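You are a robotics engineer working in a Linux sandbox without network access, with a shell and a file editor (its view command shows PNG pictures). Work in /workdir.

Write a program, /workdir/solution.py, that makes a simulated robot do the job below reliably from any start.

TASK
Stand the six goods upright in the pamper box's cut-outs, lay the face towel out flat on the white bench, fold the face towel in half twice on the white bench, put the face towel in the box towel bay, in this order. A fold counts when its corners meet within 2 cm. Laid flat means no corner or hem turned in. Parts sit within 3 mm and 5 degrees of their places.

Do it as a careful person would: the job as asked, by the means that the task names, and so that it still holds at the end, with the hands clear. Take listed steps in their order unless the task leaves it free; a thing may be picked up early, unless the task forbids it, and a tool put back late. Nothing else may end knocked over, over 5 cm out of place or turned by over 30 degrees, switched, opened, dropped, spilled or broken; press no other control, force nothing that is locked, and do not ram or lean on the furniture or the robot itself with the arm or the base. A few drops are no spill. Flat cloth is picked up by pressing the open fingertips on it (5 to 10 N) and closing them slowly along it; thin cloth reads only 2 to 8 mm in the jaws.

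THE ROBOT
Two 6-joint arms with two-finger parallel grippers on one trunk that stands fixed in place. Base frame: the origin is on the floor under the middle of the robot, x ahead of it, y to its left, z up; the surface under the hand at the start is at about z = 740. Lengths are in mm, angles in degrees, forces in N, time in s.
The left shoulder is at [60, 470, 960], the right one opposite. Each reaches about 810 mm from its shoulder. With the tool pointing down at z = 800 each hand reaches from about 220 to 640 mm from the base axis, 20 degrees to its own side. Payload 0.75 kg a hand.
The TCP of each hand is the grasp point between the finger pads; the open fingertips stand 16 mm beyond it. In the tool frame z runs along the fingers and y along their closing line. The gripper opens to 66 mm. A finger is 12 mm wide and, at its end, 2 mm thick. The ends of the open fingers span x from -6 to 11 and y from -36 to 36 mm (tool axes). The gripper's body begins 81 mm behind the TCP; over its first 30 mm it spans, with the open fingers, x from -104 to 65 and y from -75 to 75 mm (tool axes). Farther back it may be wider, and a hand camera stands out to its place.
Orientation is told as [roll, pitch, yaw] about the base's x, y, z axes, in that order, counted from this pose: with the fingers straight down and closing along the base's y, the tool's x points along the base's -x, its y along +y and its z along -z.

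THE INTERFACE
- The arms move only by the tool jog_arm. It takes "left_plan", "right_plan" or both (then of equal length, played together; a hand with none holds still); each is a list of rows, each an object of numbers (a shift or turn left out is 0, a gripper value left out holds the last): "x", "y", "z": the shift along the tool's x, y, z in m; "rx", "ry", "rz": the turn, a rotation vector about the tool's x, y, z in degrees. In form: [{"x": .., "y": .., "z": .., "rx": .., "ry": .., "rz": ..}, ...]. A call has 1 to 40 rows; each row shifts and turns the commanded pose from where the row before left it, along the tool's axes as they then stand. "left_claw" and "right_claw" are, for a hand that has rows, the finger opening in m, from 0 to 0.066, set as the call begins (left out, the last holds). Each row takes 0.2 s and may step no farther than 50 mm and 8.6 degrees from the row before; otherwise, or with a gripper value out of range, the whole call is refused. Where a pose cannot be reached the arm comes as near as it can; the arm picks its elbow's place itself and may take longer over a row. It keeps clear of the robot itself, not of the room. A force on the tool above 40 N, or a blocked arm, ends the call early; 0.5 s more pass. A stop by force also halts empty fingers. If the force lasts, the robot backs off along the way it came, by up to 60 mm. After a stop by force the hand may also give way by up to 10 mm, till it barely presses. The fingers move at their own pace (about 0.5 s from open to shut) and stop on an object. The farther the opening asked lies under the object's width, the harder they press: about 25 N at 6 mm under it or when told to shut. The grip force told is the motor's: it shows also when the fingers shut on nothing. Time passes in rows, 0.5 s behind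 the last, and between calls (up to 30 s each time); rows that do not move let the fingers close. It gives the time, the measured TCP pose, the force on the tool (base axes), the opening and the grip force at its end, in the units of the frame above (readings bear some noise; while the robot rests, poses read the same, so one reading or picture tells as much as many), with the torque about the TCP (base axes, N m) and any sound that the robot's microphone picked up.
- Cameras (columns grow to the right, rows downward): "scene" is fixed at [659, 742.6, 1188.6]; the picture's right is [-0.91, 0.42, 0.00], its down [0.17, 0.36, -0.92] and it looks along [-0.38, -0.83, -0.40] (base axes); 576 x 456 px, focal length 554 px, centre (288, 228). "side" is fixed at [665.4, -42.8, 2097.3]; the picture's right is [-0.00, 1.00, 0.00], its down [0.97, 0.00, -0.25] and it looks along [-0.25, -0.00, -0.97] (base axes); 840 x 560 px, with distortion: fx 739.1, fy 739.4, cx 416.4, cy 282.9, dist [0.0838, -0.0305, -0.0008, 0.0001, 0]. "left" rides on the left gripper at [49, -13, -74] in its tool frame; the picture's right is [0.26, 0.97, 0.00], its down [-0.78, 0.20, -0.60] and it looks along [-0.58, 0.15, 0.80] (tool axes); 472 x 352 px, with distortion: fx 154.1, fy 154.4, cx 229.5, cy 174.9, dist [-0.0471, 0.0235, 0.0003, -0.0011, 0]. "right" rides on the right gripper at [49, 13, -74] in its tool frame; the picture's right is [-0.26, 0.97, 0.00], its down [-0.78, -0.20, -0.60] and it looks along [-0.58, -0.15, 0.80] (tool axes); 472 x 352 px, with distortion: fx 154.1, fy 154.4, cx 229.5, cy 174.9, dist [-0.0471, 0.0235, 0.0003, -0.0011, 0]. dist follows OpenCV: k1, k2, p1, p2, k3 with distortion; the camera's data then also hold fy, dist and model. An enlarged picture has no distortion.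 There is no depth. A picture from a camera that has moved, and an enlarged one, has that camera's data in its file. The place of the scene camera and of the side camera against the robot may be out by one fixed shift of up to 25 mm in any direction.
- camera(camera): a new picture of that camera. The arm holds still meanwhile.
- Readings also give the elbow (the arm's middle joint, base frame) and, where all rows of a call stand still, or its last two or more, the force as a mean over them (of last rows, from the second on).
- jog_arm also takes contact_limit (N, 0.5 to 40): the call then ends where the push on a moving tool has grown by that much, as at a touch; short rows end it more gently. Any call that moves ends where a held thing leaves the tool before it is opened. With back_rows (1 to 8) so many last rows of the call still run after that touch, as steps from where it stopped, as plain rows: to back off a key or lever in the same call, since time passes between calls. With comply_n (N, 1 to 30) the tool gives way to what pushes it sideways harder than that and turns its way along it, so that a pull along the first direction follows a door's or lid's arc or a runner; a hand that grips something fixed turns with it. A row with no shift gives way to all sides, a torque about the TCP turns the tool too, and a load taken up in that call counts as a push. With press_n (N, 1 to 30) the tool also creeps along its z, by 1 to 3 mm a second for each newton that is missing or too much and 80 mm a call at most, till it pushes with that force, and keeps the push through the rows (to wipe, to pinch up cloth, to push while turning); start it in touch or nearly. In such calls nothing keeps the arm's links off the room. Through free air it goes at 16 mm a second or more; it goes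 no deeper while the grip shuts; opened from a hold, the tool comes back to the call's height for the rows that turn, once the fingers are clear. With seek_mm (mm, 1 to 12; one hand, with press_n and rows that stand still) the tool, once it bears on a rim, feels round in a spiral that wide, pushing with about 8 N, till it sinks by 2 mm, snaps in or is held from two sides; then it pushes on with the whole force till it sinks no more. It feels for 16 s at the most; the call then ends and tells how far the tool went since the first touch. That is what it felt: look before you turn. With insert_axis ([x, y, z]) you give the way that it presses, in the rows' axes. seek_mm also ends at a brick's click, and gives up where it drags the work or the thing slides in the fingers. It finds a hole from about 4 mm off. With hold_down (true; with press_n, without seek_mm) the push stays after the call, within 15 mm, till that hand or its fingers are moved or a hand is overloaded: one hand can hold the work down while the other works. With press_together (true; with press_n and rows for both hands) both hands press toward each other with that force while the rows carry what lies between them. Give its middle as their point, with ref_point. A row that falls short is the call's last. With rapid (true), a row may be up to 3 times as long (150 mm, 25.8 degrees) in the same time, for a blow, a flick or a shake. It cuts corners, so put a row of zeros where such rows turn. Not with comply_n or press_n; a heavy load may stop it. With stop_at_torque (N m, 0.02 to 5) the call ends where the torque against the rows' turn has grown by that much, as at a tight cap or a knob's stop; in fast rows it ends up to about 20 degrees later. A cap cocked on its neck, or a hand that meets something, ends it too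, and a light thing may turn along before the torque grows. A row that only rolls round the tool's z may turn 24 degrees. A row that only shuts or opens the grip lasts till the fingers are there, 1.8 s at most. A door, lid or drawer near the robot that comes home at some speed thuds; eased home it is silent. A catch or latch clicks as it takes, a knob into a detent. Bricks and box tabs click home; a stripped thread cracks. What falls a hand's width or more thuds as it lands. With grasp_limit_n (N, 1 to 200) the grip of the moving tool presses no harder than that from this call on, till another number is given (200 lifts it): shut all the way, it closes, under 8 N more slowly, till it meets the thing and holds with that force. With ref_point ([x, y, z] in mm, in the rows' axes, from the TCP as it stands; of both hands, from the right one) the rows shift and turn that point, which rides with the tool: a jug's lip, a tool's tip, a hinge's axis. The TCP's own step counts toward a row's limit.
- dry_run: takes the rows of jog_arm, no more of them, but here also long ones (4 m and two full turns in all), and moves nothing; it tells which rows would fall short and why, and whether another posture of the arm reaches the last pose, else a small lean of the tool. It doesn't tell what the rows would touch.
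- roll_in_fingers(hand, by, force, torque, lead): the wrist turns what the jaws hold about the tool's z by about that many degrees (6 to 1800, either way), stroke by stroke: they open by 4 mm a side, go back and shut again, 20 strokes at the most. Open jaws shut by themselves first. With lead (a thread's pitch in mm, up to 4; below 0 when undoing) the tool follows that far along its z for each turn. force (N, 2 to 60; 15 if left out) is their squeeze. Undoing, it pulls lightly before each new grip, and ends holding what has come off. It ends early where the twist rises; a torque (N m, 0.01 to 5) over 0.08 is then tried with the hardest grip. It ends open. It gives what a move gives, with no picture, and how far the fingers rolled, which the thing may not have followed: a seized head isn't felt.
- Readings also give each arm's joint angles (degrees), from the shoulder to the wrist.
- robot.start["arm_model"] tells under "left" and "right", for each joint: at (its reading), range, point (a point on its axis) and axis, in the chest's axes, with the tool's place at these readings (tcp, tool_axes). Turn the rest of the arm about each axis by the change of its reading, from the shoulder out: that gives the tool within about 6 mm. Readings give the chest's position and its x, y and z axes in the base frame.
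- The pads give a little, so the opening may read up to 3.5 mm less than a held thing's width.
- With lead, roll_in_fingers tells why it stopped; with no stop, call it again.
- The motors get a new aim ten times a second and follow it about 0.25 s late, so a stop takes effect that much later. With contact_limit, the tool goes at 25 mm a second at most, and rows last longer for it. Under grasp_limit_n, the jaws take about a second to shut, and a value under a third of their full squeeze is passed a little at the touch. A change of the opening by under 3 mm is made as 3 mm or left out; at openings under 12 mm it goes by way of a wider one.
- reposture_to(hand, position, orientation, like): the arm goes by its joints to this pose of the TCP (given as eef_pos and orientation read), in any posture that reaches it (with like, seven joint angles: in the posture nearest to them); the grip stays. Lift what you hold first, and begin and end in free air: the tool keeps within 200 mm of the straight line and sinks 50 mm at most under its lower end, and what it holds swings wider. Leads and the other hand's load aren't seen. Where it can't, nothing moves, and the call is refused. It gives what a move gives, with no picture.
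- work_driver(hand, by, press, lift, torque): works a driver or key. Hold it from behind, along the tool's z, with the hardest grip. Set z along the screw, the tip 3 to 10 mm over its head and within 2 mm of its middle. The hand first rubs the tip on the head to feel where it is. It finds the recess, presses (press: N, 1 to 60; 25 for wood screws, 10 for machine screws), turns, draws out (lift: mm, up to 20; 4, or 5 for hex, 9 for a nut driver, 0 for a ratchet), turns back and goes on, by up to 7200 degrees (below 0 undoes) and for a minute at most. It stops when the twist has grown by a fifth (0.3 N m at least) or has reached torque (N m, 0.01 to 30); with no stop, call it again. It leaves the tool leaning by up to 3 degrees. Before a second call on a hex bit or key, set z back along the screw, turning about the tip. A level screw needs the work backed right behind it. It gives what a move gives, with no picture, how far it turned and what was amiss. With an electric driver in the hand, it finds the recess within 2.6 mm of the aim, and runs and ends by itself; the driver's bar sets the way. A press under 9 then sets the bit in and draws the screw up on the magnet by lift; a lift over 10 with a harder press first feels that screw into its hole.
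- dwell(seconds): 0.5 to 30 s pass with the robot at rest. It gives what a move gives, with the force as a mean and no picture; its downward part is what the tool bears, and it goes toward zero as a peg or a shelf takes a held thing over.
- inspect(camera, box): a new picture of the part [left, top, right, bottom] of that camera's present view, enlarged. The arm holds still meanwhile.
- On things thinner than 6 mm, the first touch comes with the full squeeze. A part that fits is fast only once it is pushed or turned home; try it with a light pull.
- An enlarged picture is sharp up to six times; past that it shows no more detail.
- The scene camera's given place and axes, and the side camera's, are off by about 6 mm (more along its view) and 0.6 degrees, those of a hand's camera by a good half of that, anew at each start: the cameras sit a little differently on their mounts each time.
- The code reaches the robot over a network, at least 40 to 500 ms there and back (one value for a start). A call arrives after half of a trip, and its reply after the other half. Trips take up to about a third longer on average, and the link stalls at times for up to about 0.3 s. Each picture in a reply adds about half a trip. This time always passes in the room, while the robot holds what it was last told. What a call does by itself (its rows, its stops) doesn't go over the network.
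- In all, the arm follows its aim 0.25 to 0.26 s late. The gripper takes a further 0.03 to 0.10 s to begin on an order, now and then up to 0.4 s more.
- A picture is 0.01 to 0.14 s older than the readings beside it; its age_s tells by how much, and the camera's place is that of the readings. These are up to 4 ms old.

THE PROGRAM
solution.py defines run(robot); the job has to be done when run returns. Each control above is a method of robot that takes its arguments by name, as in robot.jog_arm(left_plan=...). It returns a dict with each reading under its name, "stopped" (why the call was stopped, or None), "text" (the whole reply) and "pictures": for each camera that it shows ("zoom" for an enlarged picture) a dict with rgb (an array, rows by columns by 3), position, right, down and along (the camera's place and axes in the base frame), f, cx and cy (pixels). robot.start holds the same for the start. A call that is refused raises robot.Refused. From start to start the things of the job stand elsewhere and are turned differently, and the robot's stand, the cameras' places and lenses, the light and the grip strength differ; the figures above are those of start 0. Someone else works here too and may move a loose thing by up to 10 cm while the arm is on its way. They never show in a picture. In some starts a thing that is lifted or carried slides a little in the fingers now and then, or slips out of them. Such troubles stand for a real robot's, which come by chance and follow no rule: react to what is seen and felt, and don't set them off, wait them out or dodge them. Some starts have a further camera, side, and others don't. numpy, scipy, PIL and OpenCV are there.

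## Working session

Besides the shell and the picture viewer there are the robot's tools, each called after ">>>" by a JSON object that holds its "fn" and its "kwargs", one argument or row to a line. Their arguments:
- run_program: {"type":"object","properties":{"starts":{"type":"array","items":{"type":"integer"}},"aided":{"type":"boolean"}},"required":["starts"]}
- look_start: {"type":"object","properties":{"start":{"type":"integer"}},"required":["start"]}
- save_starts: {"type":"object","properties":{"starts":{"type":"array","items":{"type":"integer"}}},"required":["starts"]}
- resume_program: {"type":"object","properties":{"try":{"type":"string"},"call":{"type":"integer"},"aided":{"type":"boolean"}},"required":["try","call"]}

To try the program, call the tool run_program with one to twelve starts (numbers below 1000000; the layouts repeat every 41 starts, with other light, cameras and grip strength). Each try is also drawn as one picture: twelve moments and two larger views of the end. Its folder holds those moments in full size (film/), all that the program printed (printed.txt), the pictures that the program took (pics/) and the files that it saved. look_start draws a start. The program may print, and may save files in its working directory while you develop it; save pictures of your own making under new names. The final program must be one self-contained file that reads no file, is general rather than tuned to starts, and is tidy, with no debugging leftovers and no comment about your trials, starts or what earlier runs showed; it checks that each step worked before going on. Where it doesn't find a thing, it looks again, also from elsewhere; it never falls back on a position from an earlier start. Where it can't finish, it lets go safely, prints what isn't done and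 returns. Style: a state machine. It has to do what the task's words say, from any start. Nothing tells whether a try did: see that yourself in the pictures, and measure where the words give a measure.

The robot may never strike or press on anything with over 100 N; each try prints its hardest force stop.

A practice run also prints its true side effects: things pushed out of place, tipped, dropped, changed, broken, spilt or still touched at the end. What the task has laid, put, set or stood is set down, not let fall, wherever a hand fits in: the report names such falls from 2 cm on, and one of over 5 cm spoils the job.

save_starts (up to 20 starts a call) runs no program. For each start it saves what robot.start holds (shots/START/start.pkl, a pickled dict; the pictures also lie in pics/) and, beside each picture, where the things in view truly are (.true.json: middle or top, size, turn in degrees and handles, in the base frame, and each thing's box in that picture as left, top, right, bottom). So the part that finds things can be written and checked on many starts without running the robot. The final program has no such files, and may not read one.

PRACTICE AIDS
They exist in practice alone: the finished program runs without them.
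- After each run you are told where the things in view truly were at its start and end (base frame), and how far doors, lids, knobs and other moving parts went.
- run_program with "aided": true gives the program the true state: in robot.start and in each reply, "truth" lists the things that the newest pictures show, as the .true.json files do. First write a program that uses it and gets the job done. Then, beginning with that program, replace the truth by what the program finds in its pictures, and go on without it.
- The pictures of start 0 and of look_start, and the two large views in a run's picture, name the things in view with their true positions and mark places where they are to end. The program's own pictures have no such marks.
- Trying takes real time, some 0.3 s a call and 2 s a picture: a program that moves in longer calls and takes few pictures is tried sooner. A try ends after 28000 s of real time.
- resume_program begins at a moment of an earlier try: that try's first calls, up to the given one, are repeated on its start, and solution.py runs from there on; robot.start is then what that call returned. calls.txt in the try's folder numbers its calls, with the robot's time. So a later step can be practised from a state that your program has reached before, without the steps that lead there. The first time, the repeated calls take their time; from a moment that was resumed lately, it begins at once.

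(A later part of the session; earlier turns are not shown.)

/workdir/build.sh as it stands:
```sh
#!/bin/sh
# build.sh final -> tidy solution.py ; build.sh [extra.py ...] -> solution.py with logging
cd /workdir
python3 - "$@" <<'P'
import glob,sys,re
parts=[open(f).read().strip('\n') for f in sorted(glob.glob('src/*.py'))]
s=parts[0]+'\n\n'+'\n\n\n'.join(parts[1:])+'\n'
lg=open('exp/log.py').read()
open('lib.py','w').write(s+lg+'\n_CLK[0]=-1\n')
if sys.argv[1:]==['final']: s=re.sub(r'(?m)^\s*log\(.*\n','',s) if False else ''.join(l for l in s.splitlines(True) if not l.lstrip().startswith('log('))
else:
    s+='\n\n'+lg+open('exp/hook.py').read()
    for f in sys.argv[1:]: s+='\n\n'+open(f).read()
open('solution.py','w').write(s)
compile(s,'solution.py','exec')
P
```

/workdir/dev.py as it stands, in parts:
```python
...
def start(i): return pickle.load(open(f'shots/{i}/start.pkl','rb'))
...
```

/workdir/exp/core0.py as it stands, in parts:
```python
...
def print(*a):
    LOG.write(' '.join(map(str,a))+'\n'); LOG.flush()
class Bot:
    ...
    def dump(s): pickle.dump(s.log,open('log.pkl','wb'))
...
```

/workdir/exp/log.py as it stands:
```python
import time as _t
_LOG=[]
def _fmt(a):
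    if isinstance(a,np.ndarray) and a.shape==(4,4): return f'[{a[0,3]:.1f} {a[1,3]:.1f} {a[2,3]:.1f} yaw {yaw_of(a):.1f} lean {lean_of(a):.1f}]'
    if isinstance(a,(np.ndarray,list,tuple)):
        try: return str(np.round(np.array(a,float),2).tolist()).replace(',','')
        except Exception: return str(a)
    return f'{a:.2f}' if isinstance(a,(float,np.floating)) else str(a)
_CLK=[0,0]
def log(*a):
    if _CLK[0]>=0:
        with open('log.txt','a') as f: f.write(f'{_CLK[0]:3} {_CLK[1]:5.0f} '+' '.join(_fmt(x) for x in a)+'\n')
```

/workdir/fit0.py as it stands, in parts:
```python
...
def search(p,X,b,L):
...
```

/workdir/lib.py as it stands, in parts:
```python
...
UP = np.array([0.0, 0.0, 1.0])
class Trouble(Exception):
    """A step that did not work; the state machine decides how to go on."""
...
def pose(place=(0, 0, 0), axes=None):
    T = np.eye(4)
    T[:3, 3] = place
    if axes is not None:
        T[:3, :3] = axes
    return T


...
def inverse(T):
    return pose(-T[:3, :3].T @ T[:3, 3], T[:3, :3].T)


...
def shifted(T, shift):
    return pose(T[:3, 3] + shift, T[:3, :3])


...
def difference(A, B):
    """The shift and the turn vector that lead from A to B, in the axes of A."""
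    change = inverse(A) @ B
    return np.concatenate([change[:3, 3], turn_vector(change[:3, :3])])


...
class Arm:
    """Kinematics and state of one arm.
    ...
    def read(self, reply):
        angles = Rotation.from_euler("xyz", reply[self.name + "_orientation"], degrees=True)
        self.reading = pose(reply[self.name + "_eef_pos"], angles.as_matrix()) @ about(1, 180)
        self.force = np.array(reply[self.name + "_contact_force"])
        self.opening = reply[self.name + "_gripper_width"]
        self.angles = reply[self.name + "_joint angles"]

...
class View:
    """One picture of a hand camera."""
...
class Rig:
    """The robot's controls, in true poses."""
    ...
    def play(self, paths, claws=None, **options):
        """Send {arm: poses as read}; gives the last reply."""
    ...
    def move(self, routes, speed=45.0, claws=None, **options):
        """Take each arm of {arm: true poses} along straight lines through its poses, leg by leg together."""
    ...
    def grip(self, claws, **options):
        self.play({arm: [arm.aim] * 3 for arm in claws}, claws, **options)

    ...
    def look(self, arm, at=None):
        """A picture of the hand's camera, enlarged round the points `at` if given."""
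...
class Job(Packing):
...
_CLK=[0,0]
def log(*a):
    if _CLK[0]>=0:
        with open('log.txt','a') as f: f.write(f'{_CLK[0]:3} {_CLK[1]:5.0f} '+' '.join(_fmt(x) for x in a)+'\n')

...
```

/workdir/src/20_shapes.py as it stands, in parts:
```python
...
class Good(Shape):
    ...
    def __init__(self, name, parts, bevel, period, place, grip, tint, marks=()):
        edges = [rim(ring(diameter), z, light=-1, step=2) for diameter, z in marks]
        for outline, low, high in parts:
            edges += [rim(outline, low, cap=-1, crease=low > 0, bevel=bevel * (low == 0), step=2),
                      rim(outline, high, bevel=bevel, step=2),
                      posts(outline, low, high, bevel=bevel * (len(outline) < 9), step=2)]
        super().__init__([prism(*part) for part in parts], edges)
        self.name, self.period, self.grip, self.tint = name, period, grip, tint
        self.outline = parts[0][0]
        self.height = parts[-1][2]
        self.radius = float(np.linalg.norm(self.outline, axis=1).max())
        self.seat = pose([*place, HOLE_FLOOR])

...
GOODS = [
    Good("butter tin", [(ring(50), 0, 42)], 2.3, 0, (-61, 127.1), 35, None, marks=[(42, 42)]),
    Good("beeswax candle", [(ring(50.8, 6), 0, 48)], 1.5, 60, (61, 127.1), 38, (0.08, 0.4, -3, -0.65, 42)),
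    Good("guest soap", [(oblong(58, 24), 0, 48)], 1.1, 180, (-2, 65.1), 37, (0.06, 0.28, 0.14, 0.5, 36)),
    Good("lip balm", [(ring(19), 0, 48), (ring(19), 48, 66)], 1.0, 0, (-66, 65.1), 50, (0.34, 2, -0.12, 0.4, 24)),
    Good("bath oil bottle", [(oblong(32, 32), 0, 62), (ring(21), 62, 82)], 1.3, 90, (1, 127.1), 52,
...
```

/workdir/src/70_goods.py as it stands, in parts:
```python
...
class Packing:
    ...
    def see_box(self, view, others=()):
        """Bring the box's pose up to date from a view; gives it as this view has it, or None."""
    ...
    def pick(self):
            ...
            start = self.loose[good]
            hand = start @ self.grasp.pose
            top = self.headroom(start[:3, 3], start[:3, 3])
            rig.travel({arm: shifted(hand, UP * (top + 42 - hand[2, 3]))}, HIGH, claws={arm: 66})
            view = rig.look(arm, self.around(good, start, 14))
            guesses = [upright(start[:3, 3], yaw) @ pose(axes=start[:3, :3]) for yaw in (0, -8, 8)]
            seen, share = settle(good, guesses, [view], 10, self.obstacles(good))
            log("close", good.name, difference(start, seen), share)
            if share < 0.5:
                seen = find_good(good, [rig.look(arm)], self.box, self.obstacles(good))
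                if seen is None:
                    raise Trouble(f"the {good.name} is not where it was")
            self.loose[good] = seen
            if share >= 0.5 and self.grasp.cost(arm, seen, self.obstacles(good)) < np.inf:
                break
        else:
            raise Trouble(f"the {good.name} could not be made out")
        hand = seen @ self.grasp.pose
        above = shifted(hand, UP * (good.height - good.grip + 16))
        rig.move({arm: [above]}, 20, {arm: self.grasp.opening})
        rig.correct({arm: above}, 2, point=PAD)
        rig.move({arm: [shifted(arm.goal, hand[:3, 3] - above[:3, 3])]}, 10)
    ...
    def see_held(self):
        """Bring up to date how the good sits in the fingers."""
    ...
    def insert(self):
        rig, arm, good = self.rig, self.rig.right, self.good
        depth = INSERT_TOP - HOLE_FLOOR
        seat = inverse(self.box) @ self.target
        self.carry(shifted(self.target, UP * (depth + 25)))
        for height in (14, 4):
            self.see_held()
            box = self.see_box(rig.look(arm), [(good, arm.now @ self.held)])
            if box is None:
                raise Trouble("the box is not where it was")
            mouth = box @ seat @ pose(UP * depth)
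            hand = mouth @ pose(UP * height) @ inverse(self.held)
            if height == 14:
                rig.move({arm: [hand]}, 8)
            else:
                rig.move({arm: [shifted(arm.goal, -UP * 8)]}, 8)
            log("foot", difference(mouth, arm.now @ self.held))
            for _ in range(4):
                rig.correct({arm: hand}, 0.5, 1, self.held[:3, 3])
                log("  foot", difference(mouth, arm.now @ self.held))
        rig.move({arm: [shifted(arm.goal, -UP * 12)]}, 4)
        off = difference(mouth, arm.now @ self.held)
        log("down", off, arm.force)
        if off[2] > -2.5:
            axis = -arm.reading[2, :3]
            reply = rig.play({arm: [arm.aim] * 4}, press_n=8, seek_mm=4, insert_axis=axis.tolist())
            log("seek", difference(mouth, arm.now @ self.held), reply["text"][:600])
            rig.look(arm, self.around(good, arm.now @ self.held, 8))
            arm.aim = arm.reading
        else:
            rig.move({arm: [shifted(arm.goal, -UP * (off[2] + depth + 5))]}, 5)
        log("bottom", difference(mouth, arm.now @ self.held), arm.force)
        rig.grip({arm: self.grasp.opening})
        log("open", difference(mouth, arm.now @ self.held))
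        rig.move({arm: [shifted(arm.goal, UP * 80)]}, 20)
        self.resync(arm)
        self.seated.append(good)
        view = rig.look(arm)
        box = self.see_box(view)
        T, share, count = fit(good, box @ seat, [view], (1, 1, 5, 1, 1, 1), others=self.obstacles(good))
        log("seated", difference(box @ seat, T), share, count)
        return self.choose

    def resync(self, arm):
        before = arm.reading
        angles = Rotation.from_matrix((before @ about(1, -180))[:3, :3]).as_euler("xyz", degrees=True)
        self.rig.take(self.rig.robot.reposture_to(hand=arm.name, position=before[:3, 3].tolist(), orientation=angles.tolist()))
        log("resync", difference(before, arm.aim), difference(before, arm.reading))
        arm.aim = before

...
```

View /workdir/dbg/a.png

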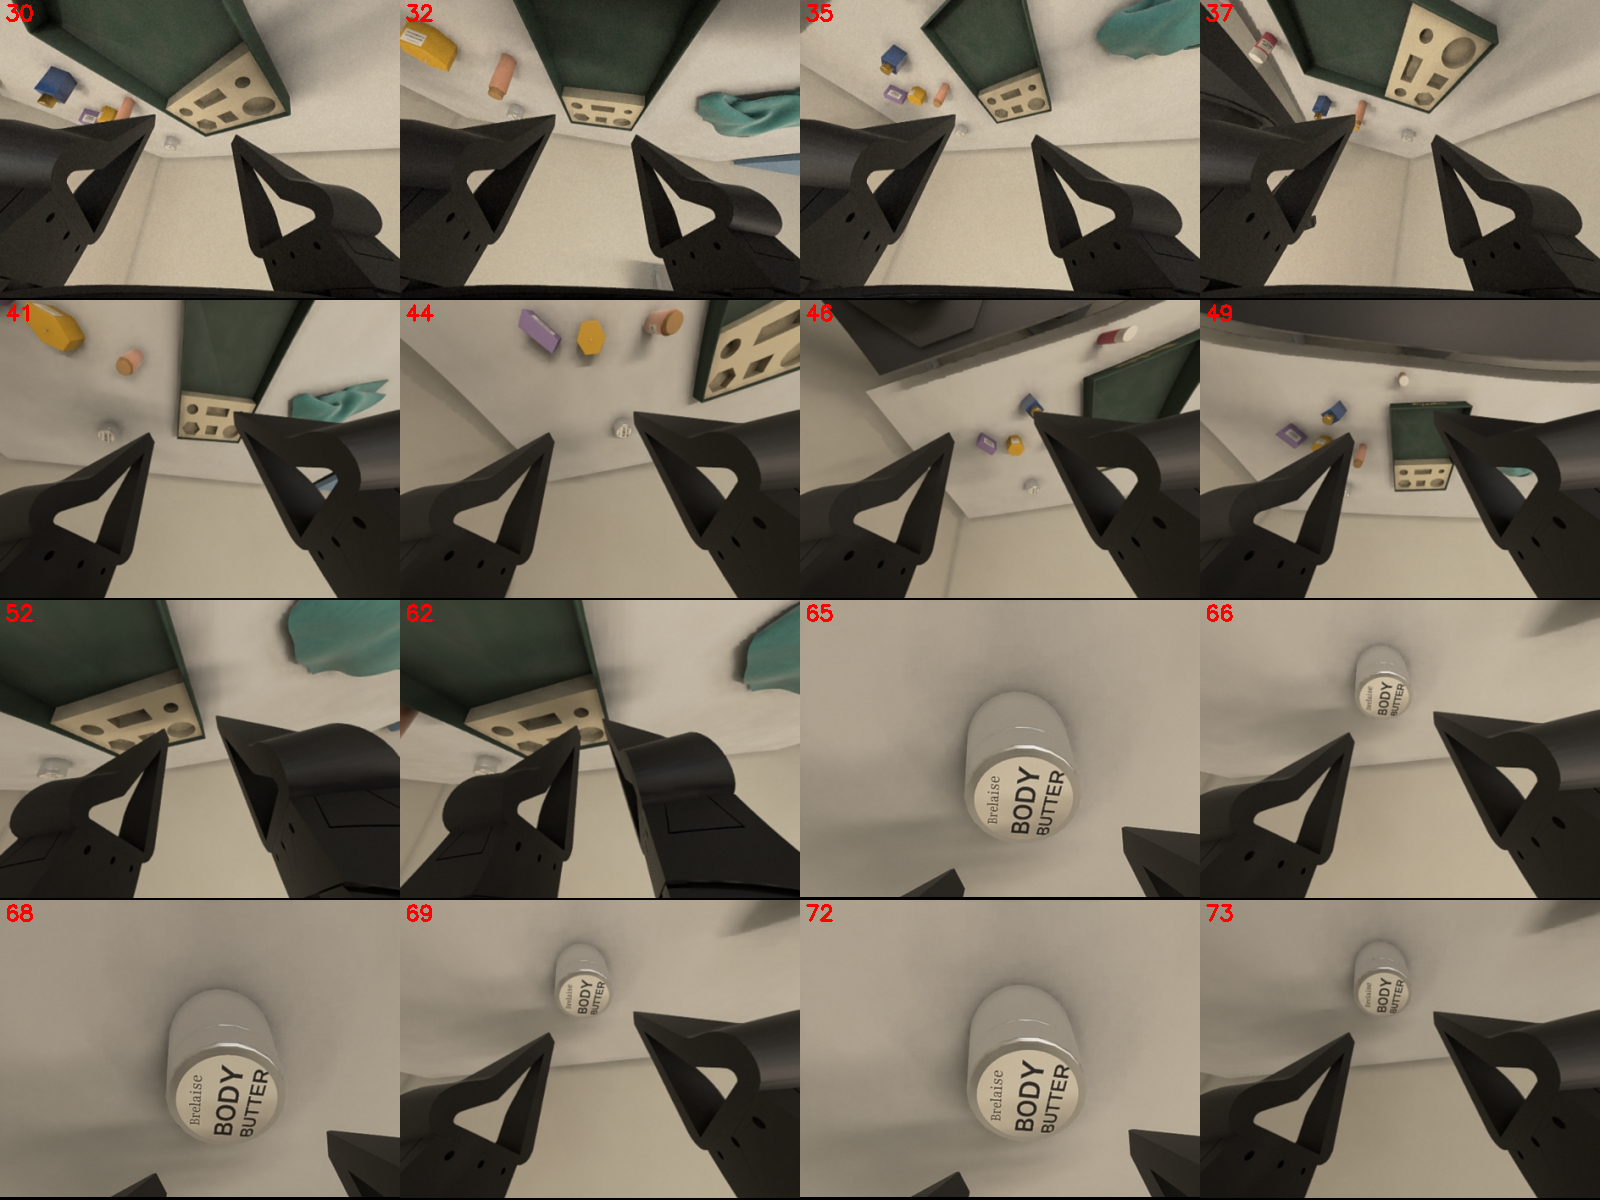

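```bash
cd /workdir && cat > exp/hook.py <<'E'
import pickle as _pk, io as _io, os as _os
TRUTH={}
class Spy:
    def __init__(s,r): s.r=r;s.start=r.start;s.Refused=r.Refused;s.eat(r.start);_CLK[0]=0
    def eat(s,reply):
        _CLK[0]+=1;_CLK[1]=reply.get('clock',_CLK[1])
        for t in reply.get('truth') or []: TRUTH[t['name'].split()[-1]]=t
        if reply.get('stopped'): log('STOPPED',reply['stopped'])
        with open('replies.txt','a') as f: f.write(f"--{_CLK[0]} "+str(reply.get('text',''))[:1500]+'\n')
        return reply
    def __getattr__(s,n): return lambda **k: s.eat(getattr(s.r,n)(**k))
_init=Rig.__init__
Rig.__init__=lambda self,robot:_init(self,Spy(robot))
_look=Rig.look
def _look2(self,arm,*a,**k):
    v=_look(self,arm,*a,**k)
    with open('views.pkl','ab') as f: _pk.dump(dict(call=_CLK[0],name=arm.name,reading=v.reading,opening=v.opening,offsets=arm.offsets,camera=arm.camera,lens=v.lens.__dict__,png=cv2.imencode('.png',v.rgb)[1],towel=TRUTH.get('towel')),f)
    return v
Rig.look=_look2
_KINDS=('Job','Rig','Arm','Lens','Grasp','View','Cloth','Chart')
def _pack(o):
    if isinstance(o,Good): return ('#good',o.name)
    if isinstance(o,Spy): return None
    if type(o).__name__=='Arm': return ('#arm',o.name)
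    if type(o).__name__ in _KINDS: return ('#obj',type(o).__name__,_pack(o.__dict__))
    if isinstance(o,dict): return ('#dict',[(_pack(k),_pack(v)) for k,v in o.items()])
    if isinstance(o,(list,set,tuple)): return ('#'+type(o).__name__,[_pack(v) for v in o])
    if callable(o): return ('#method',o.__name__)
    return o
def _unpack(o,arms):
    if not isinstance(o,tuple): return o
    k=o[0]
    if k=='#good': return [g for g in GOODS if g.name==o[1]][0]
    if k=='#arm': return arms[o[1]]
    if k=='#method': return None
    if k=='#obj':
        x=object.__new__(globals()[o[1]]);x.__dict__.update(_unpack(o[2],arms));return x
    if k=='#dict': return {_unpack(a,arms):_unpack(b,arms) for a,b in o[1]}
    return {'#list':list,'#set':set,'#tuple':tuple}[k](_unpack(v,arms) for v in o[1])
def save_state(job,name):
    with open('states.pkl','ab') as f: _pk.dump((_CLK[0],name,{a.name:_pack(a.__dict__) for a in job.rig.arms},_pack(job)),f)
def load_state(robot,run,call):
    with open(f'/workdir/runs/{run}/states.pkl','rb') as f:
        found=None
        while True:
            try: s=_pk.load(f)
            except EOFError: break
            if s[0]==call and found is None: found=s
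    arms={n:object.__new__(Arm) for n in found[2]}
    for n,a in arms.items(): a.__dict__.update(_unpack(found[2][n],arms))
    job=_unpack(found[3],arms)
    if robot is not None: job.rig.robot=Spy(robot);_CLK[0]=call
    return job,found[1]
E
cat > exp/g1.py <<'E'
def run(robot):
    job=Job(robot);state=job.calibrate
    try:
        while state:
            log('==',state.__name__);save_state(job,state.__name__);state=state()
    except Trouble as e: log('TROUBLE',e);print('trouble',e)
E
cat >> dev.py <<'E'
def run_views(run):
    import lib,re
    d=sorted(glob.glob(f'runs/{run}*'))[0];out={}
    st=start(int(re.search(r'start(\d+)',d).group(1))%41)
    with open(d+'/views.pkl','rb') as f:
        while True:
            try: m=pickle.load(f)
            except EOFError: break
            a=lib.Arm(m['name'],st);a.reading,a.opening,a.offsets,a.camera=m['reading'],m['opening'],m['offsets'],m['camera']
            L=m['lens'];pic=dict(rgb=cv2.imdecode(m['png'],1),f=L['focal'][0],fy=L['focal'][1],cx=L['centre'][0],cy=L['centre'][1],dist=L['dist'])
            v=lib.View(pic,a);v.towel=m.get('towel');out[m['call']]=v
    return out
E
cat > mont.py <<'E'
import sys,glob,cv2,numpy as np,pickle
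# mont.py run [first last] [cols] [w] [arm]  (by call number)
d=sorted(glob.glob(f'runs/{sys.argv[1]}*'))[0]
a,b=(int(sys.argv[2]),int(sys.argv[3])) if len(sys.argv)>3 else (1,99999)
n=int(sys.argv[4]) if len(sys.argv)>4 else 4
W=int(sys.argv[5]) if len(sys.argv)>5 else 400
pat=sys.argv[6] if len(sys.argv)>6 else ''
H=W*3//4
ims=[]
with open(d+'/views.pkl','rb') as f:
    while True:
        try: m=pickle.load(f)
        except EOFError: break
        if a<=m['call']<=b and pat in m['name']:
            im=cv2.imdecode(m['png'],1)[:,:,::-1]; s=min(W/im.shape[1],H/im.shape[0]); im=cv2.resize(im,None,fx=s,fy=s,interpolation=cv2.INTER_AREA)
            o=np.zeros((H,W,3),np.uint8); o[:im.shape[0],:im.shape[1]]=im[:H,:W]
            cv2.putText(o,str(m['call'])+m['name'][0],(5,20),0,0.7,(0,0,255),2); ims.append(o)
while len(ims)%n: ims.append(np.zeros_like(ims[0]))
cv2.imwrite('dbg/a.png',np.vstack([np.hstack(ims[j:j+n]) for j in range(0,len(ims),n)]))
E
python3 - <<'E'
s=open('/workdir/src/70_goods.py').read()
s=s.replace("if share < 0.5:\n","if share < good.clear:\n").replace("if share >= 0.5 and","if share >= good.clear and")
open('/workdir/src/70_goods.py','w').write(s)
s=open('/workdir/src/20_shapes.py').read()
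s=s.replace("        self.outline = parts[0][0]\n","        self.clear = 0.5 if tint else 0.3\n        self.outline = parts[0][0]\n")
open('/workdir/src/20_shapes.py','w').write(s)
E
./build.sh exp/g1.py
```

```text
(no output)
```

>>> {"fn": "run_program", "kwargs": {
  "starts": [4]
}}

```text
start 4: the program ran to its end; ended at 124 s after 74 calls; force stops 0; side effects: gift tin is still touched; picture: runs/014_start4/film.png
truly, at the start (base frame, mm): pamper box middle [449.0, -92.0, 760.0], turned -83.0 degrees; lip balm middle [232.0, -186.0, 773.0], turned 138.0 degrees; guest soap middle [407.0, -486.0, 764.0], turned -143.0 degrees; salts tube middle [445.0, -289.0, 784.0], turned 47.0 degrees; butter tin middle [658.0, -370.0, 761.0], turned 170.0 degrees; bath oil bottle middle [322.0, -346.0, 781.0], turned 32.0 degrees; beeswax candle middle [435.0, -405.0, 764.0], turned -100.0 degrees; face towel middle [442.0, 225.0, 764.0], its own corners [[518.0, 259.0, 751.0], [459.0, 185.0, 743.0], [515.0, 202.0, 743.0], [343.0, 317.0, 743.0]], 23% lying open; white bench top [540.0, -40.0, 740.0], turned -90.0 degrees; box towel bay top [385.0, -100.0, 744.0], turned -83.0 degrees
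truly, at the end (base frame, mm): pamper box middle [433.0, -147.0, 760.0], turned -82.0 degrees; lip balm middle [232.0, -186.0, 773.0], turned 138.0 degrees; guest soap middle [407.0, -486.0, 764.0], turned -143.0 degrees; salts tube middle [445.0, -289.0, 784.0], turned 47.0 degrees; butter tin middle [551.0, -68.0, 775.0], turned -174.0 degrees; bath oil bottle middle [322.0, -346.0, 781.0], turned 32.0 degrees; beeswax candle middle [435.0, -405.0, 764.0], turned -100.0 degrees; face towel middle [442.0, 225.0, 764.0], its own corners [[518.0, 259.0, 751.0], [459.0, 185.0, 743.0], [515.0, 202.0, 743.0], [343.0, 317.0, 743.0]], 23% lying open; white bench top [540.0, -40.0, 740.0], turned -90.0 degrees; box towel bay top [369.0, -156.0, 744.0], turned -82.0 degrees
trouble stopped in row 4 (right hand): it sank and bears again, or is held from two sides; the commanded pose is now the measured one
```

```bash
cd /workdir && tail -n +19 runs/014_start4/log.txt; tail -n 22 runs/014_start4/replies.txt | cut -c1-400; python3 mont.py 014_start4 50 99 3 520
```

```text
 49    85 == pick
 49    85 plan butter tin True 18.76 24 50.00
 51    90 close butter tin [1.83 -1.08 0.0 0.0 0.0 8.0] 0.42
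 56    97 at grasp [0.84 0.4 0.94 -0.13 -0.12 -0.06]
 57    99 gripped 48.70 50.00
 57    99 == insert
 59   104 held butter tin [-1.38 0.34 1.69 -0.96 -1.08 0.0] 0.55 113
 60   104 box [-0.8 0.77 -0.12 0.31 -0.38 0.16] 0.98 191
 61   106 foot [-1.88 -0.42 12.0 -0.12 0.42 -0.06]
 62   107   foot [-0.09 0.07 13.03 -0.02 0.32 -0.09]
 63   108   foot [-0.01 -0.0 13.04 -0.02 0.31 0.0]
 64   110   foot [1.41 -0.36 12.02 -0.03 -0.28 -0.08]
 65   111   foot [-0.37 -0.07 9.77 -0.04 0.02 -0.08]
 66   111 held butter tin [-0.01 -0.01 0.06 -0.05 0.08 0.0] 0.59 121
 67   111 box [0.24 -0.22 -0.19 0.29 -0.38 -0.01] 0.97 180
 68   113 foot [0.36 0.67 9.3 0.05 -0.17 0.46]
 69   114   foot [1.6 -0.28 9.19 -0.03 -0.55 0.09]
 70   115   foot [-0.11 -0.78 2.57 -0.02 -0.01 -0.31]
 71   116   foot [-1.41 -1.0 1.7 -0.02 0.39 -0.37]
 72   117   foot [-1.87 -0.89 1.71 -0.14 0.54 0.2]
 73   119 down [2.66 -0.07 -0.29 -0.06 -0.57 0.32] [-2.0 -0.7 6.1]
 74   124 STOPPED stopped in row 4 (right hand): it sank and bears again, or is held from two sides; the commanded pose is now the measured one
 74   124 TROUBLE stopped in row 4 (right hand): it sank and bears again, or is held from two sides; the commanded pose is now the measured one
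left_orientation: [-1.0, -0.1, 0.0]
left_contact_force: [0.3, 0.1, -0.8]
left_mean force: [0.62, -0.08, -0.15]
left_wrist_torque: [0.0, 0.01, 0.01]
left_gripper_width: 65.9
left_grip_force: 0.2
left_joint angles: [8.6, -21.7, 0.0, 119.7, 1.0, 81.9, 8.4]
left_elbow: [5.1, 477.8, 1261.1]
right_eef_pos: [552.0, -68.3, 788.6]
right_orientation: [-3.3, -21.8, 41.6]
right_contact_force: [-3.0, -2.8, 0.9]
right_mean force: [0.7, 0.75, 7.6]
right_wrist_torque: [0.16, -0.18, -0.05]
right_gripper_width: 48.7
right_grip_force: 32.7
right_joint angles: [40.1, 55.4, 0.0, 55.7, -3.8, 47.1, 1.1]
right_elbow: [274.9, -289.2, 1081.8]
right joints allow a turn about the tool's z of: [170.0, -170.0]
the right tool went since the first touch: [0.4, 0.1, -17.0]
chest position: [-0.1, -0.2, 960.0]
chest axes: [[1.0, 0.0, 0.0001], [0.0, 1.0, 0.0], [-0.0001, 0.0, 1.0]]
stopped in row 4 (right hand): it sank and bears again, or is held from two sides; the commanded pose is now the measured one
```

View /workdir/dbg/a.png

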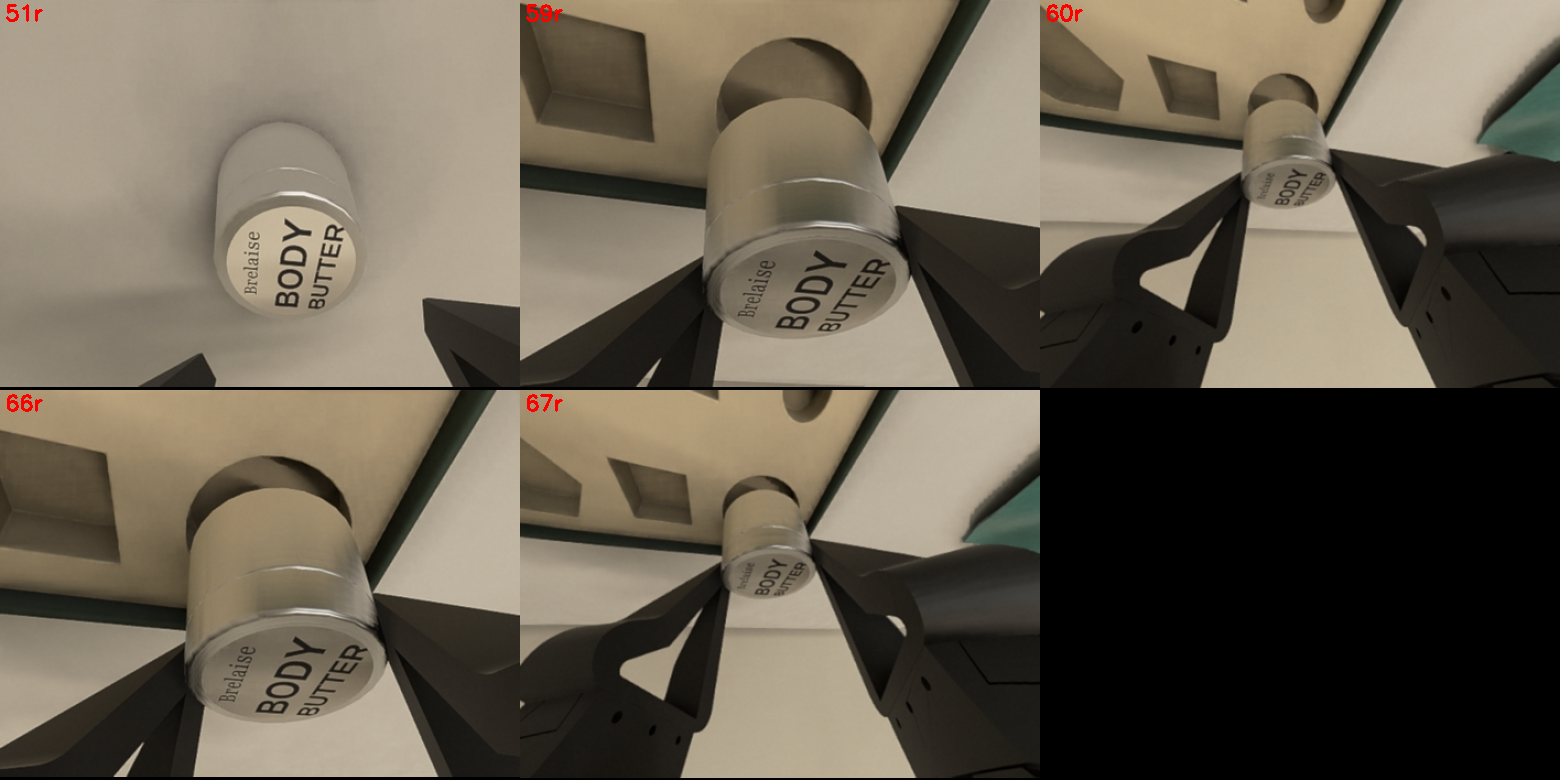

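```bash
cd /workdir && python3 - <<'E'
s=open('/workdir/src/70_goods.py').read()
a=s.index("        for height in (14, 4):");b=s.index("        rig.grip({arm: self.grasp.opening})\n        log(\"open\"")
s=s[:a]+'''        self.see_held()
        box = self.see_box(rig.look(arm), [(good, arm.now @ self.held)])
        if box is None:
            raise Trouble("the box is not where it was")
        mouth = box @ seat @ pose(UP * depth)
        rig.move({arm: [mouth @ pose(UP * 10) @ inverse(self.held)]}, 8)
        for height in (7, 4):
            log("foot", difference(mouth, arm.now @ self.held))
            off = (arm.now @ self.held)[:3, 3] - mouth[:3, 3]
            rig.move({arm: [shifted(arm.goal, -off * [1, 1, 0] - UP * np.clip(off[2] - height, 0, 5))]}, 4)
        log("foot", difference(mouth, arm.now @ self.held))
        axis = -arm.reading[2, :3]
        try:
            rig.play({arm: [arm.aim] * 4}, press_n=8, seek_mm=4, insert_axis=axis.tolist())
        except Stopped:
            pass
        log("bottom", difference(mouth, arm.now @ self.held), arm.force)
        self.see_held()
'''+s[b:]
s=s.replace("        self.resync(arm)\n","")
open('/workdir/src/70_goods.py','w').write(s)
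E
./build.sh exp/g1.py
```

```text
(no output)
```

>>> {"fn": "run_program", "kwargs": {
  "starts": [4,5]
}}

```text
start 4: the program ran to its end; ended at 91 s after 52 calls; force stops 0; side effects: none; picture: runs/015_start4/film.png
truly, at the start (base frame, mm): pamper box middle [449.0, -92.0, 760.0], turned -83.0 degrees; lip balm middle [232.0, -186.0, 773.0], turned 138.0 degrees; guest soap middle [407.0, -486.0, 764.0], turned -143.0 degrees; salts tube middle [445.0, -289.0, 784.0], turned 47.0 degrees; butter tin middle [658.0, -370.0, 761.0], turned 170.0 degrees; bath oil bottle middle [322.0, -346.0, 781.0], turned 32.0 degrees; beeswax candle middle [435.0, -405.0, 764.0], turned -100.0 degrees; face towel middle [442.0, 225.0, 764.0], its own corners [[518.0, 259.0, 751.0], [459.0, 185.0, 743.0], [515.0, 202.0, 743.0], [343.0, 317.0, 743.0]], 23% lying open; white bench top [540.0, -40.0, 740.0], turned -90.0 degrees; box towel bay top [385.0, -100.0, 744.0], turned -83.0 degrees
truly, at the end (base frame, mm): pamper box middle [429.0, -149.0, 760.0], turned -82.0 degrees; lip balm middle [232.0, -186.0, 773.0], turned 138.0 degrees; guest soap middle [407.0, -486.0, 764.0], turned -143.0 degrees; salts tube middle [445.0, -289.0, 784.0], turned 47.0 degrees; butter tin middle [699.0, -414.0, 761.0], turned 177.0 degrees; bath oil bottle middle [322.0, -346.0, 781.0], turned 32.0 degrees; beeswax candle middle [435.0, -405.0, 764.0], turned -100.0 degrees; face towel middle [442.0, 225.0, 764.0], its own corners [[518.0, 259.0, 751.0], [459.0, 185.0, 743.0], [515.0, 202.0, 743.0], [343.0, 317.0, 743.0]], 23% lying open; white bench top [540.0, -40.0, 740.0], turned -90.0 degrees; box towel bay top [365.0, -158.0, 744.0],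 turned -82.0 degrees
trouble the butter tin is not where it was

start 5: the program ran to its end; ended at 320 s after 160 calls; force stops 1, the hardest at 46 N; side effects: pamper box is still touched; picture: runs/015_start5/film.png
truly, at the start (base frame, mm): pamper box middle [464.0, -1.0, 760.0], turned -87.0 degrees; lip balm middle [507.0, -383.0, 773.0], turned 5.0 degrees; guest soap middle [393.0, -423.0, 764.0], turned -166.0 degrees; salts tube middle [324.0, -238.0, 784.0], turned -110.0 degrees; butter tin middle [355.0, -163.0, 761.0], turned -119.0 degrees; bath oil bottle middle [658.0, -205.0, 781.0], turned -142.0 degrees; beeswax candle middle [376.0, -356.0, 764.0], turned -78.0 degrees; face towel middle [394.0, 273.0, 763.0], its own corners [[468.0, 318.0, 752.0], [416.0, 238.0, 743.0], [464.0, 256.0, 743.0], [292.0, 358.0, 743.0]], 22% lying open; white bench top [590.0, 60.0, 740.0], turned -90.0 degrees; box towel bay top [400.0, -4.0, 744.0], turned -87.0 degrees
truly, at the end (base frame, mm): pamper box middle [387.0, 110.0, 760.0], turned -97.0 degrees; lip balm middle [372.0, 92.0, 754.0], turned -59.0 degrees; guest soap middle [452.0, 105.0, 778.0], turned -97.0 degrees; salts tube middle [324.0, -238.0, 784.0], turned -110.0 degrees; butter tin middle [517.0, 151.0, 786.0], turned 151.0 degrees; bath oil bottle middle [658.0, -205.0, 781.0], turned -142.0 degrees; beeswax candle middle [505.0, 33.0, 778.0], turned -157.0 degrees; face towel middle [396.0, 284.0, 764.0], its own corners [[470.0, 324.0, 752.0], [419.0, 246.0, 743.0], [470.0, 260.0, 743.0], [290.0, 360.0, 743.0]], 21% lying open; white bench top [590.0, 60.0, 740.0], turned -90.0 degrees; box towel bay top [323.0, 118.0, 744.0], turned -97.0 degrees
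trouble stopped in row 4 (right hand): the force on the tool passed its limit at 46 N (the readings are from after the stop); the commanded pose is now the measured one
```

```bash
cd /workdir && tail -n 8 runs/015_start4/log.txt; cut -c1-190 runs/015_start5/log.txt; python3 mont.py 015_start5 55 199 6 320
```

```text
 46    81 slid [440.3 -149.5 740.0 yaw -82.4 lean 0.0] [440.2 -145.2 740.9 yaw -82.1 lean 0.7]
 49    85 box [1.72 -0.56 0.1 -0.02 -0.53 0.05] 0.99 328
 49    85 slid to [439.9 -147.0 740.0 yaw -82.1 lean 0.0]
 49    85 == choose
 49    85 == pick
 49    85 plan butter tin True 18.70 24 50.00
 51    90 close butter tin [5.5 5.6 0.0 0.0 0.0 -8.0] 0.00
 52    90 TROUBLE the butter tin is not where it was
  0     0 == calibrate
 31    51 calib 12 [1.27 3.78 2.06 3.82 2.0 1.81 1.3 2.15 0.74 2.56 1.5 1.94] [0.52 -0.01 0.11 -0.91 -0.87 -1.97] [0.29 -0.07 0.25 -0.94 -2.06 1.31]
 31    51 == survey
 39    63 box [-0.61 -1.04 -0.53 0.19 -0.21 -0.13] 1.00 370
 39    63 found salts tube [328.6 -238.0 740.0 yaw 0.0 lean 0.0]
 39    63 found bath oil bottle [663.7 -201.4 740.0 yaw 39.6 lean 0.0]
 39    63 found lip balm [513.0 -381.7 740.0 yaw 0.0 lean 0.0]
 39    63 found guest soap [399.0 -421.1 740.0 yaw 14.3 lean 0.0]
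 39    63 found beeswax candle [381.0 -355.5 740.0 yaw 42.0 lean 0.0]
 39    63 found butter tin [357.3 -160.9 740.0 yaw 0.0 lean 0.0]
 39    63 == choose
 39    63 == shift_box
 41    73 box [1.32 -2.24 -0.62 0.05 0.01 0.13] 1.00 359
 45    78 wall [0.15 -0.51 -3.15 0.0 -0.31 0.08] 3.60
 46    80 slid [408.3 0.1 740.0 yaw -86.4 lean 0.0] [414.8 -4.8 738.5 yaw -87.1 lean 0.6]
 49    84 box [-1.59 0.7 -0.78 0.18 0.03 -0.41] 0.96 280
 49    84 slid to [415.4 -3.2 740.0 yaw -87.5 lean 0.0]
 49    84 == choose
 49    84 == pick
 49    84 plan butter tin False 8.13 0 50.00
 51    92 close butter tin [0.73 -3.72 0.0 0.0 0.0 -8.0] 0.79
 54    97 at grasp [0.5 -1.22 0.77 0.06 0.23 0.22]
 55    98 gripped 48.40 50.00
 55    98 == set_down
 57   105 held butter tin [-0.63 -0.12 -0.96 -0.12 -0.18 -0.0] 0.50 101
 63   115 == choose
 63   115 == shift_box
 66   126 box [0.15 0.08 -1.28 0.24 0.11 0.04] 0.96 335
 70   131 wall [-0.17 0.02 -4.66 0.02 -0.18 -0.08] 3.60
 71   133 slid [415.4 -83.2 740.0 yaw -87.5 lean 0.0] [409.0 -79.6 738.3 yaw -86.5 lean 0.8]
 74   138 box [-0.73 -0.44 -0.66 0.06 0.07 0.63] 0.96 286
 74   138 slid to [408.6 -78.9 740.0 yaw -85.9 lean 0.0]
 74   138 == choose
 74   138 == pick
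 74   138 plan butter tin True 20.83 32 50.00
 76   145 close butter tin [1.75 0.42 0.0 0.0 0.0 8.0] 0.73
 79   149 at grasp [-1.48 -0.52 -0.75 -0.81 -0.06 -0.21]
 80   150 gripped 48.60 50.00
 80   150 == insert
 82   158 held butter tin [-1.13 0.04 -0.74 -0.83 0.51 0.0] 0.63 133
 83   158 box [0.14 3.71 0.09 0.15 -0.21 -0.33] 1.00 148
 84   160 foot [-1.98 2.58 12.19 0.06 0.72 0.29]
 85   161 foot [-0.48 0.85 4.46 0.14 0.83 0.24]
 86   162 foot [1.07 0.6 4.57 0.13 0.63 0.34]
 87   172 STOPPED stopped in row 4 (right hand): it sank and bears again, or is held from two sides; the commanded pose is now the measured one
 87   172 bottom [-0.03 -0.46 -7.32 0.07 -1.27 -0.05] [-2.7 -3.6 3.1]
 88   172 held butter tin [0.22 -0.7 0.82 0.38 -0.65 0.0] 0.16 33
 89   175 open [0.68 -1.49 -6.57 0.36 -2.02 0.0]
 91   177 box [-6.2 5.66 -0.23 0.05 -0.05 0.2] 0.90 163
 91   177 seated [0.43 0.09 1.03 -0.06 0.74 -0.01] 0.29 52
 91   177 == choose
 91   177 == pick
 91   177 plan beeswax candle True 14.35 16 43.99
 93   181 close beeswax candle [0.21 0.25 0.0 0.0 0.0 0.43] 0.72
100   190 at grasp [-0.03 -0.22 1.49 0.08 -0.12 -0.05]
101   192 gripped 43.20 43.99
101   192 == insert
103   196 held beeswax candle [-1.92 -0.48 -0.94 0.49 0.44 0.02] 0.71 104
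104   196 box [0.2 -0.49 0.19 -0.09 0.09 0.06] 1.00 241
105   198 foot [0.84 -0.72 16.37 0.26 -0.2 -0.26]
106   200 foot [3.46 0.85 14.5 0.27 -0.7 -0.24]
107   201 foot [-2.72 0.46 3.67 0.27 -0.1 -0.22]
108   220 bottom [1.8 0.12 -18.7 0.61 -2.78 0.46] [-6.2 -2.5 9.0]
109   220 held beeswax candle [-0.64 0.35 0.71 -0.48 2.42 0.15] 0.53 77
110   222 open [-5.7 -0.67 -26.92 -0.31 0.94 1.18]
112   224 box [-1.12 -0.71 -0.01 0.11 0.18 -0.34] 0.98 266
112   224 seated [-0.51 -0.24 3.91 -0.03 -0.13 0.78] 0.93 111
112   224 == choose
112   224 == pick
112   224 plan guest soap True 14.44 8 24.00
114   228 close guest soap [-0.2 -1.91 0.0 0.0 0.0 0.88] 0.62
121   237 at grasp [-0.03 0.96 0.73 -0.17 0.04 -0.07]
122   238 gripped 23.20 24.00
122   238 == insert
124   244 held guest soap [-0.85 0.32 0.54 -0.06 0.39 0.71] 0.73 75
125   244 box [-0.62 -0.58 -0.37 -0.0 -0.09 0.09] 0.94 126
126   246 foot [-2.93 1.11 -16.24 -0.76 -0.36 0.35]
127   247 foot [-1.8 0.17 -16.62 -0.86 -0.46 0.33]
128   248 foot [-1.13 -0.4 -16.64 -0.76 -0.46 0.24]
129   265 bottom [-0.23 -1.14 -16.86 -2.04 -1.37 0.48] [-6.8 -5.1 9.5]
130   265 held guest soap [-0.39 -0.16 -1.0 1.18 1.45 -0.62] 0.63 64
131   267 open [-4.15 2.85 -26.88 -0.08 0.69 0.08]
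133   269 box [1.26 -4.79 -0.94 0.17 0.11 0.14] 0.87 236
133   269 seated [-1.12 -0.39 6.93 -0.54 -0.04 -0.72] 0.75 95
133   269 == choose
133   269 == pick
133   269 plan lip balm True 12.08 16 19.00
135   274 close lip balm [-1.17 -1.24 0.0 0.0 0.0 0.0] 0.52
141   282 at grasp [-1.58 -0.49 -0.01 0.3 -0.72 0.13]
142   283 gripped 17.80 19.00
142   283 == insert
144   289 held lip balm [-0.67 -0.03 1.23 0.06 1.68 -0.0] 0.52 51
145   289 box [-0.43 -0.76 0.63 0.09 0.01 -1.43] 0.07 13
146   293 foot [-29.11 -42.53 1.51 -0.53 -3.8 -1.9]
147   296 foot [-30.31 -22.55 1.2 -0.91 -4.22 -2.61]
148   298 foot [-31.44 -21.75 1.12 -1.19 -4.22 -3.29]
149   301 bottom [-40.41 1.32 0.77 -1.03 -2.94 -1.58] [-1.2 -9.3 10.1]
150   301 held lip balm [2.22 0.06 -1.36 -2.39 2.51 0.0] 0.55 53
151   303 open [-53.33 21.88 -15.29 -2.84 1.87 -0.04]
153   306 box [-7.66 9.44 0.54 0.01 0.05 -0.39] 0.09 21
153   306 seated [0.0 0.0 0.0 0.0 0.0 0.0] 0.00 0
153   306 == choose
153   306 == shift_box
155   313 box [0.1 -2.8 -1.38 0.15 0.17 -0.07] 0.75 179
160   320 STOPPED stopped in row 4 (right hand): the force on the tool passed its limit at 46 N (the readings are from after the stop); the commanded pose is now the measured one
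160   320 TROUBLE stopped in row 4 (right hand): the force on the tool passed its limit at 46 N (the readings are from after the stop); the commanded pose is now the measured one
```

View /workdir/dbg/a.png

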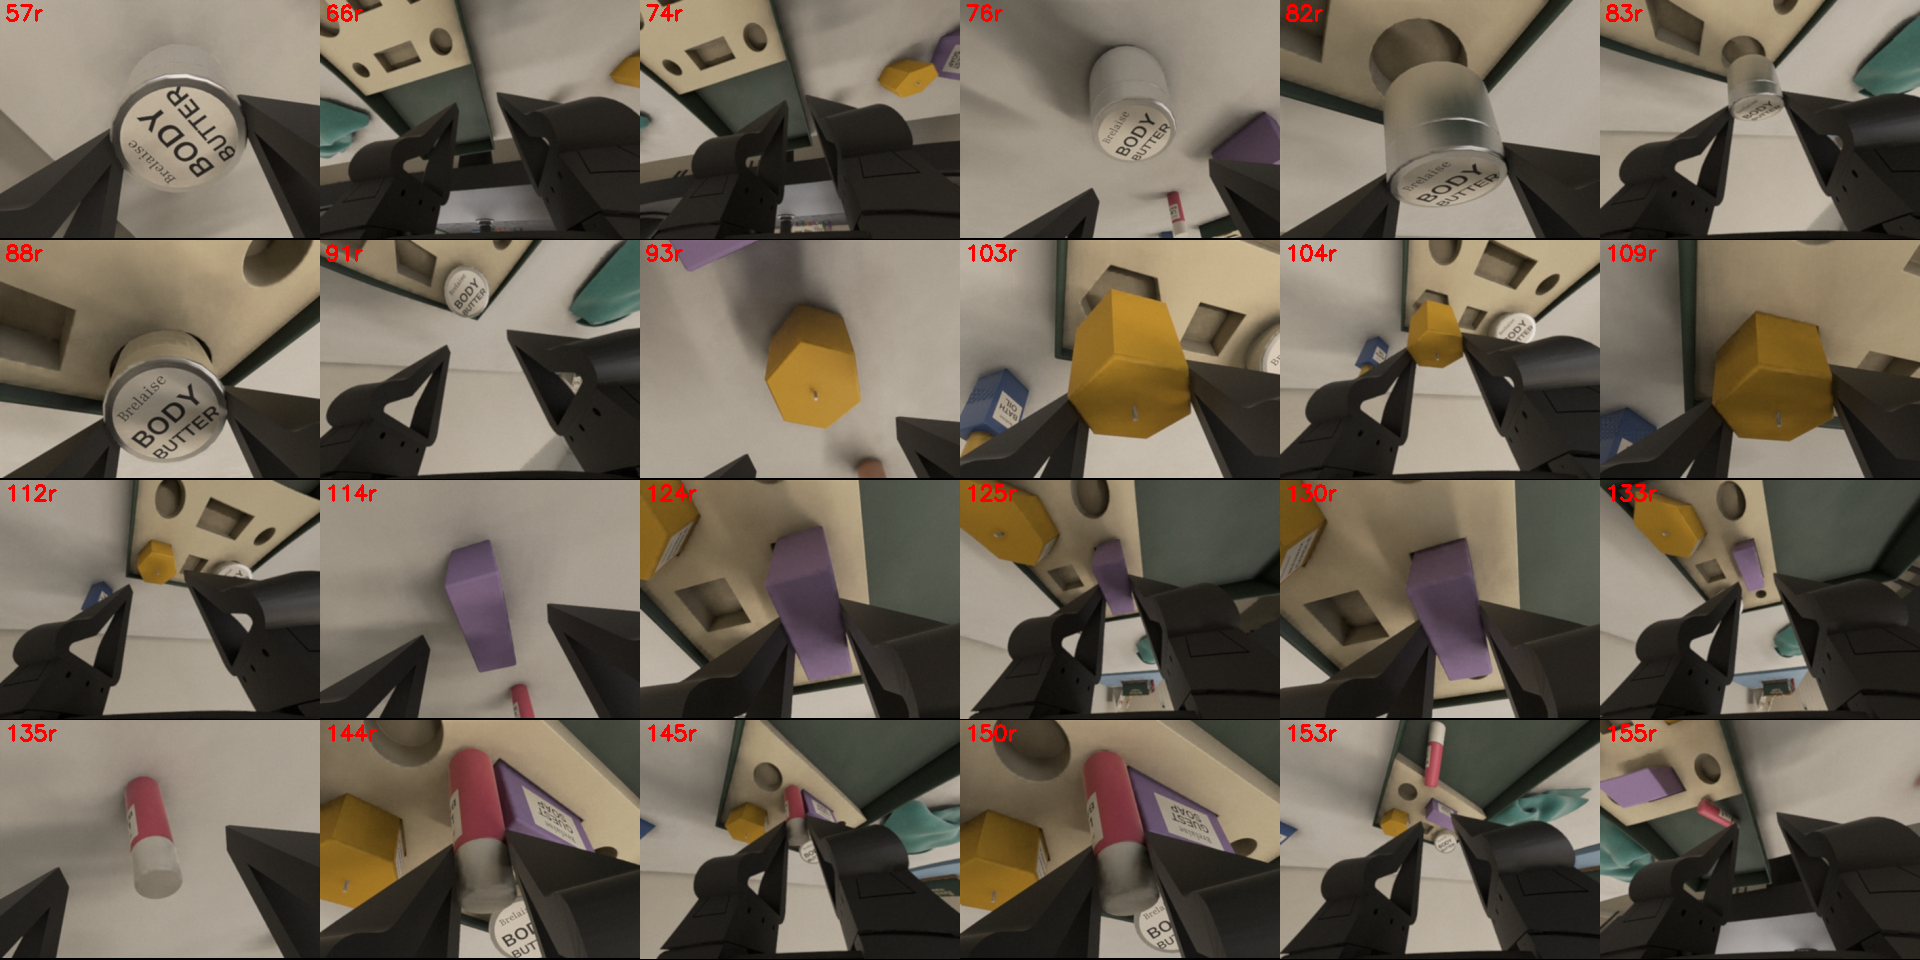

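```bash
cd /workdir && for n in 87 108 129; do awk "/^--$n /,/^--$((n+1)) /" runs/015_start5/replies.txt | grep -v '^left_\|^chest' | cut -c1-500; done; sed -n 84,90p runs/015_start5/calls.txt; sed -n 106,111p runs/015_start5/calls.txt
```

```text
--87 clock: 172.5
right_eef_pos: [531.6, -14.5, 805.9]
right_orientation: [1.3, -32.0, 48.7]
right_contact_force: [-2.7, -3.6, 3.1]
right_mean force: [-0.96, -1.28, 9.08]
right_wrist_torque: [-0.11, 0.03, 0.03]
right_gripper_width: 48.6
right_grip_force: 32.5
right_joint angles: [42.6, 52.9, 0.0, 60.3, 7.9, 35.4, -11.7]
right_elbow: [262.0, -284.2, 1094.2]
right joints allow a turn about the tool's z of: [180.0, -160.0]
the right tool went since the first touch: [-3.0, -4.6, -6.9]
stopped in row 4 (right hand): it sank and bears again, or is held from two sides; the commanded pose is now the measured one
--88 2.12 times; it has an f, cx and cy of its own
--108 clock: 220.1
right_eef_pos: [545.7, -126.8, 796.8]
right_orientation: [0.7, -17.3, 34.8]
right_contact_force: [-6.2, -2.5, 9.0]
right_mean force: [1.07, 0.33, 9.21]
right_wrist_torque: [0.15, -0.36, -0.19]
right_gripper_width: 43.2
right_grip_force: 32.8
right_joint angles: [35.0, 48.4, 0.0, 66.7, 0.8, 47.7, -0.4]
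right_elbow: [276.0, -319.0, 1115.0]
right joints allow a turn about the tool's z of: [170.0, -170.0]
the right tool went since the first touch: [-0.4, 0.2, -0.7]
--109 2.14 times; it has an f, cx and cy of its own
--129 clock: 265.0
right_eef_pos: [475.7, -67.3, 797.9]
right_orientation: [-0.1, -9.3, 94.5]
right_contact_force: [-6.8, -5.1, 9.5]
right_mean force: [1.06, 0.81, 9.93]
right_wrist_torque: [-0.03, -0.23, -0.05]
right_gripper_width: 23.2
right_grip_force: 33.1
right_joint angles: [41.6, 52.8, 0.0, 56.3, 8.1, 65.3, -56.0]
right_elbow: [265.9, -287.0, 1094.0]
right joints allow a turn about the tool's z of: [230.0, -120.0]
the right tool went since the first touch: [-0.3, 0.3, -0.2]
--130 1.97 times; it has an f, cx and cy of its own
84 160.0 s jog_arm
85 161.3 s jog_arm
86 162.2 s jog_arm
87 172.5 s jog_arm
88 172.7 s inspect
89 174.7 s jog_arm
90 176.8 s jog_arm
106 199.6 s jog_arm
107 200.9 s jog_arm
108 220.1 s jog_arm
109 220.3 s inspect
110 221.7 s jog_arm
111 223.8 s jog_arm
```

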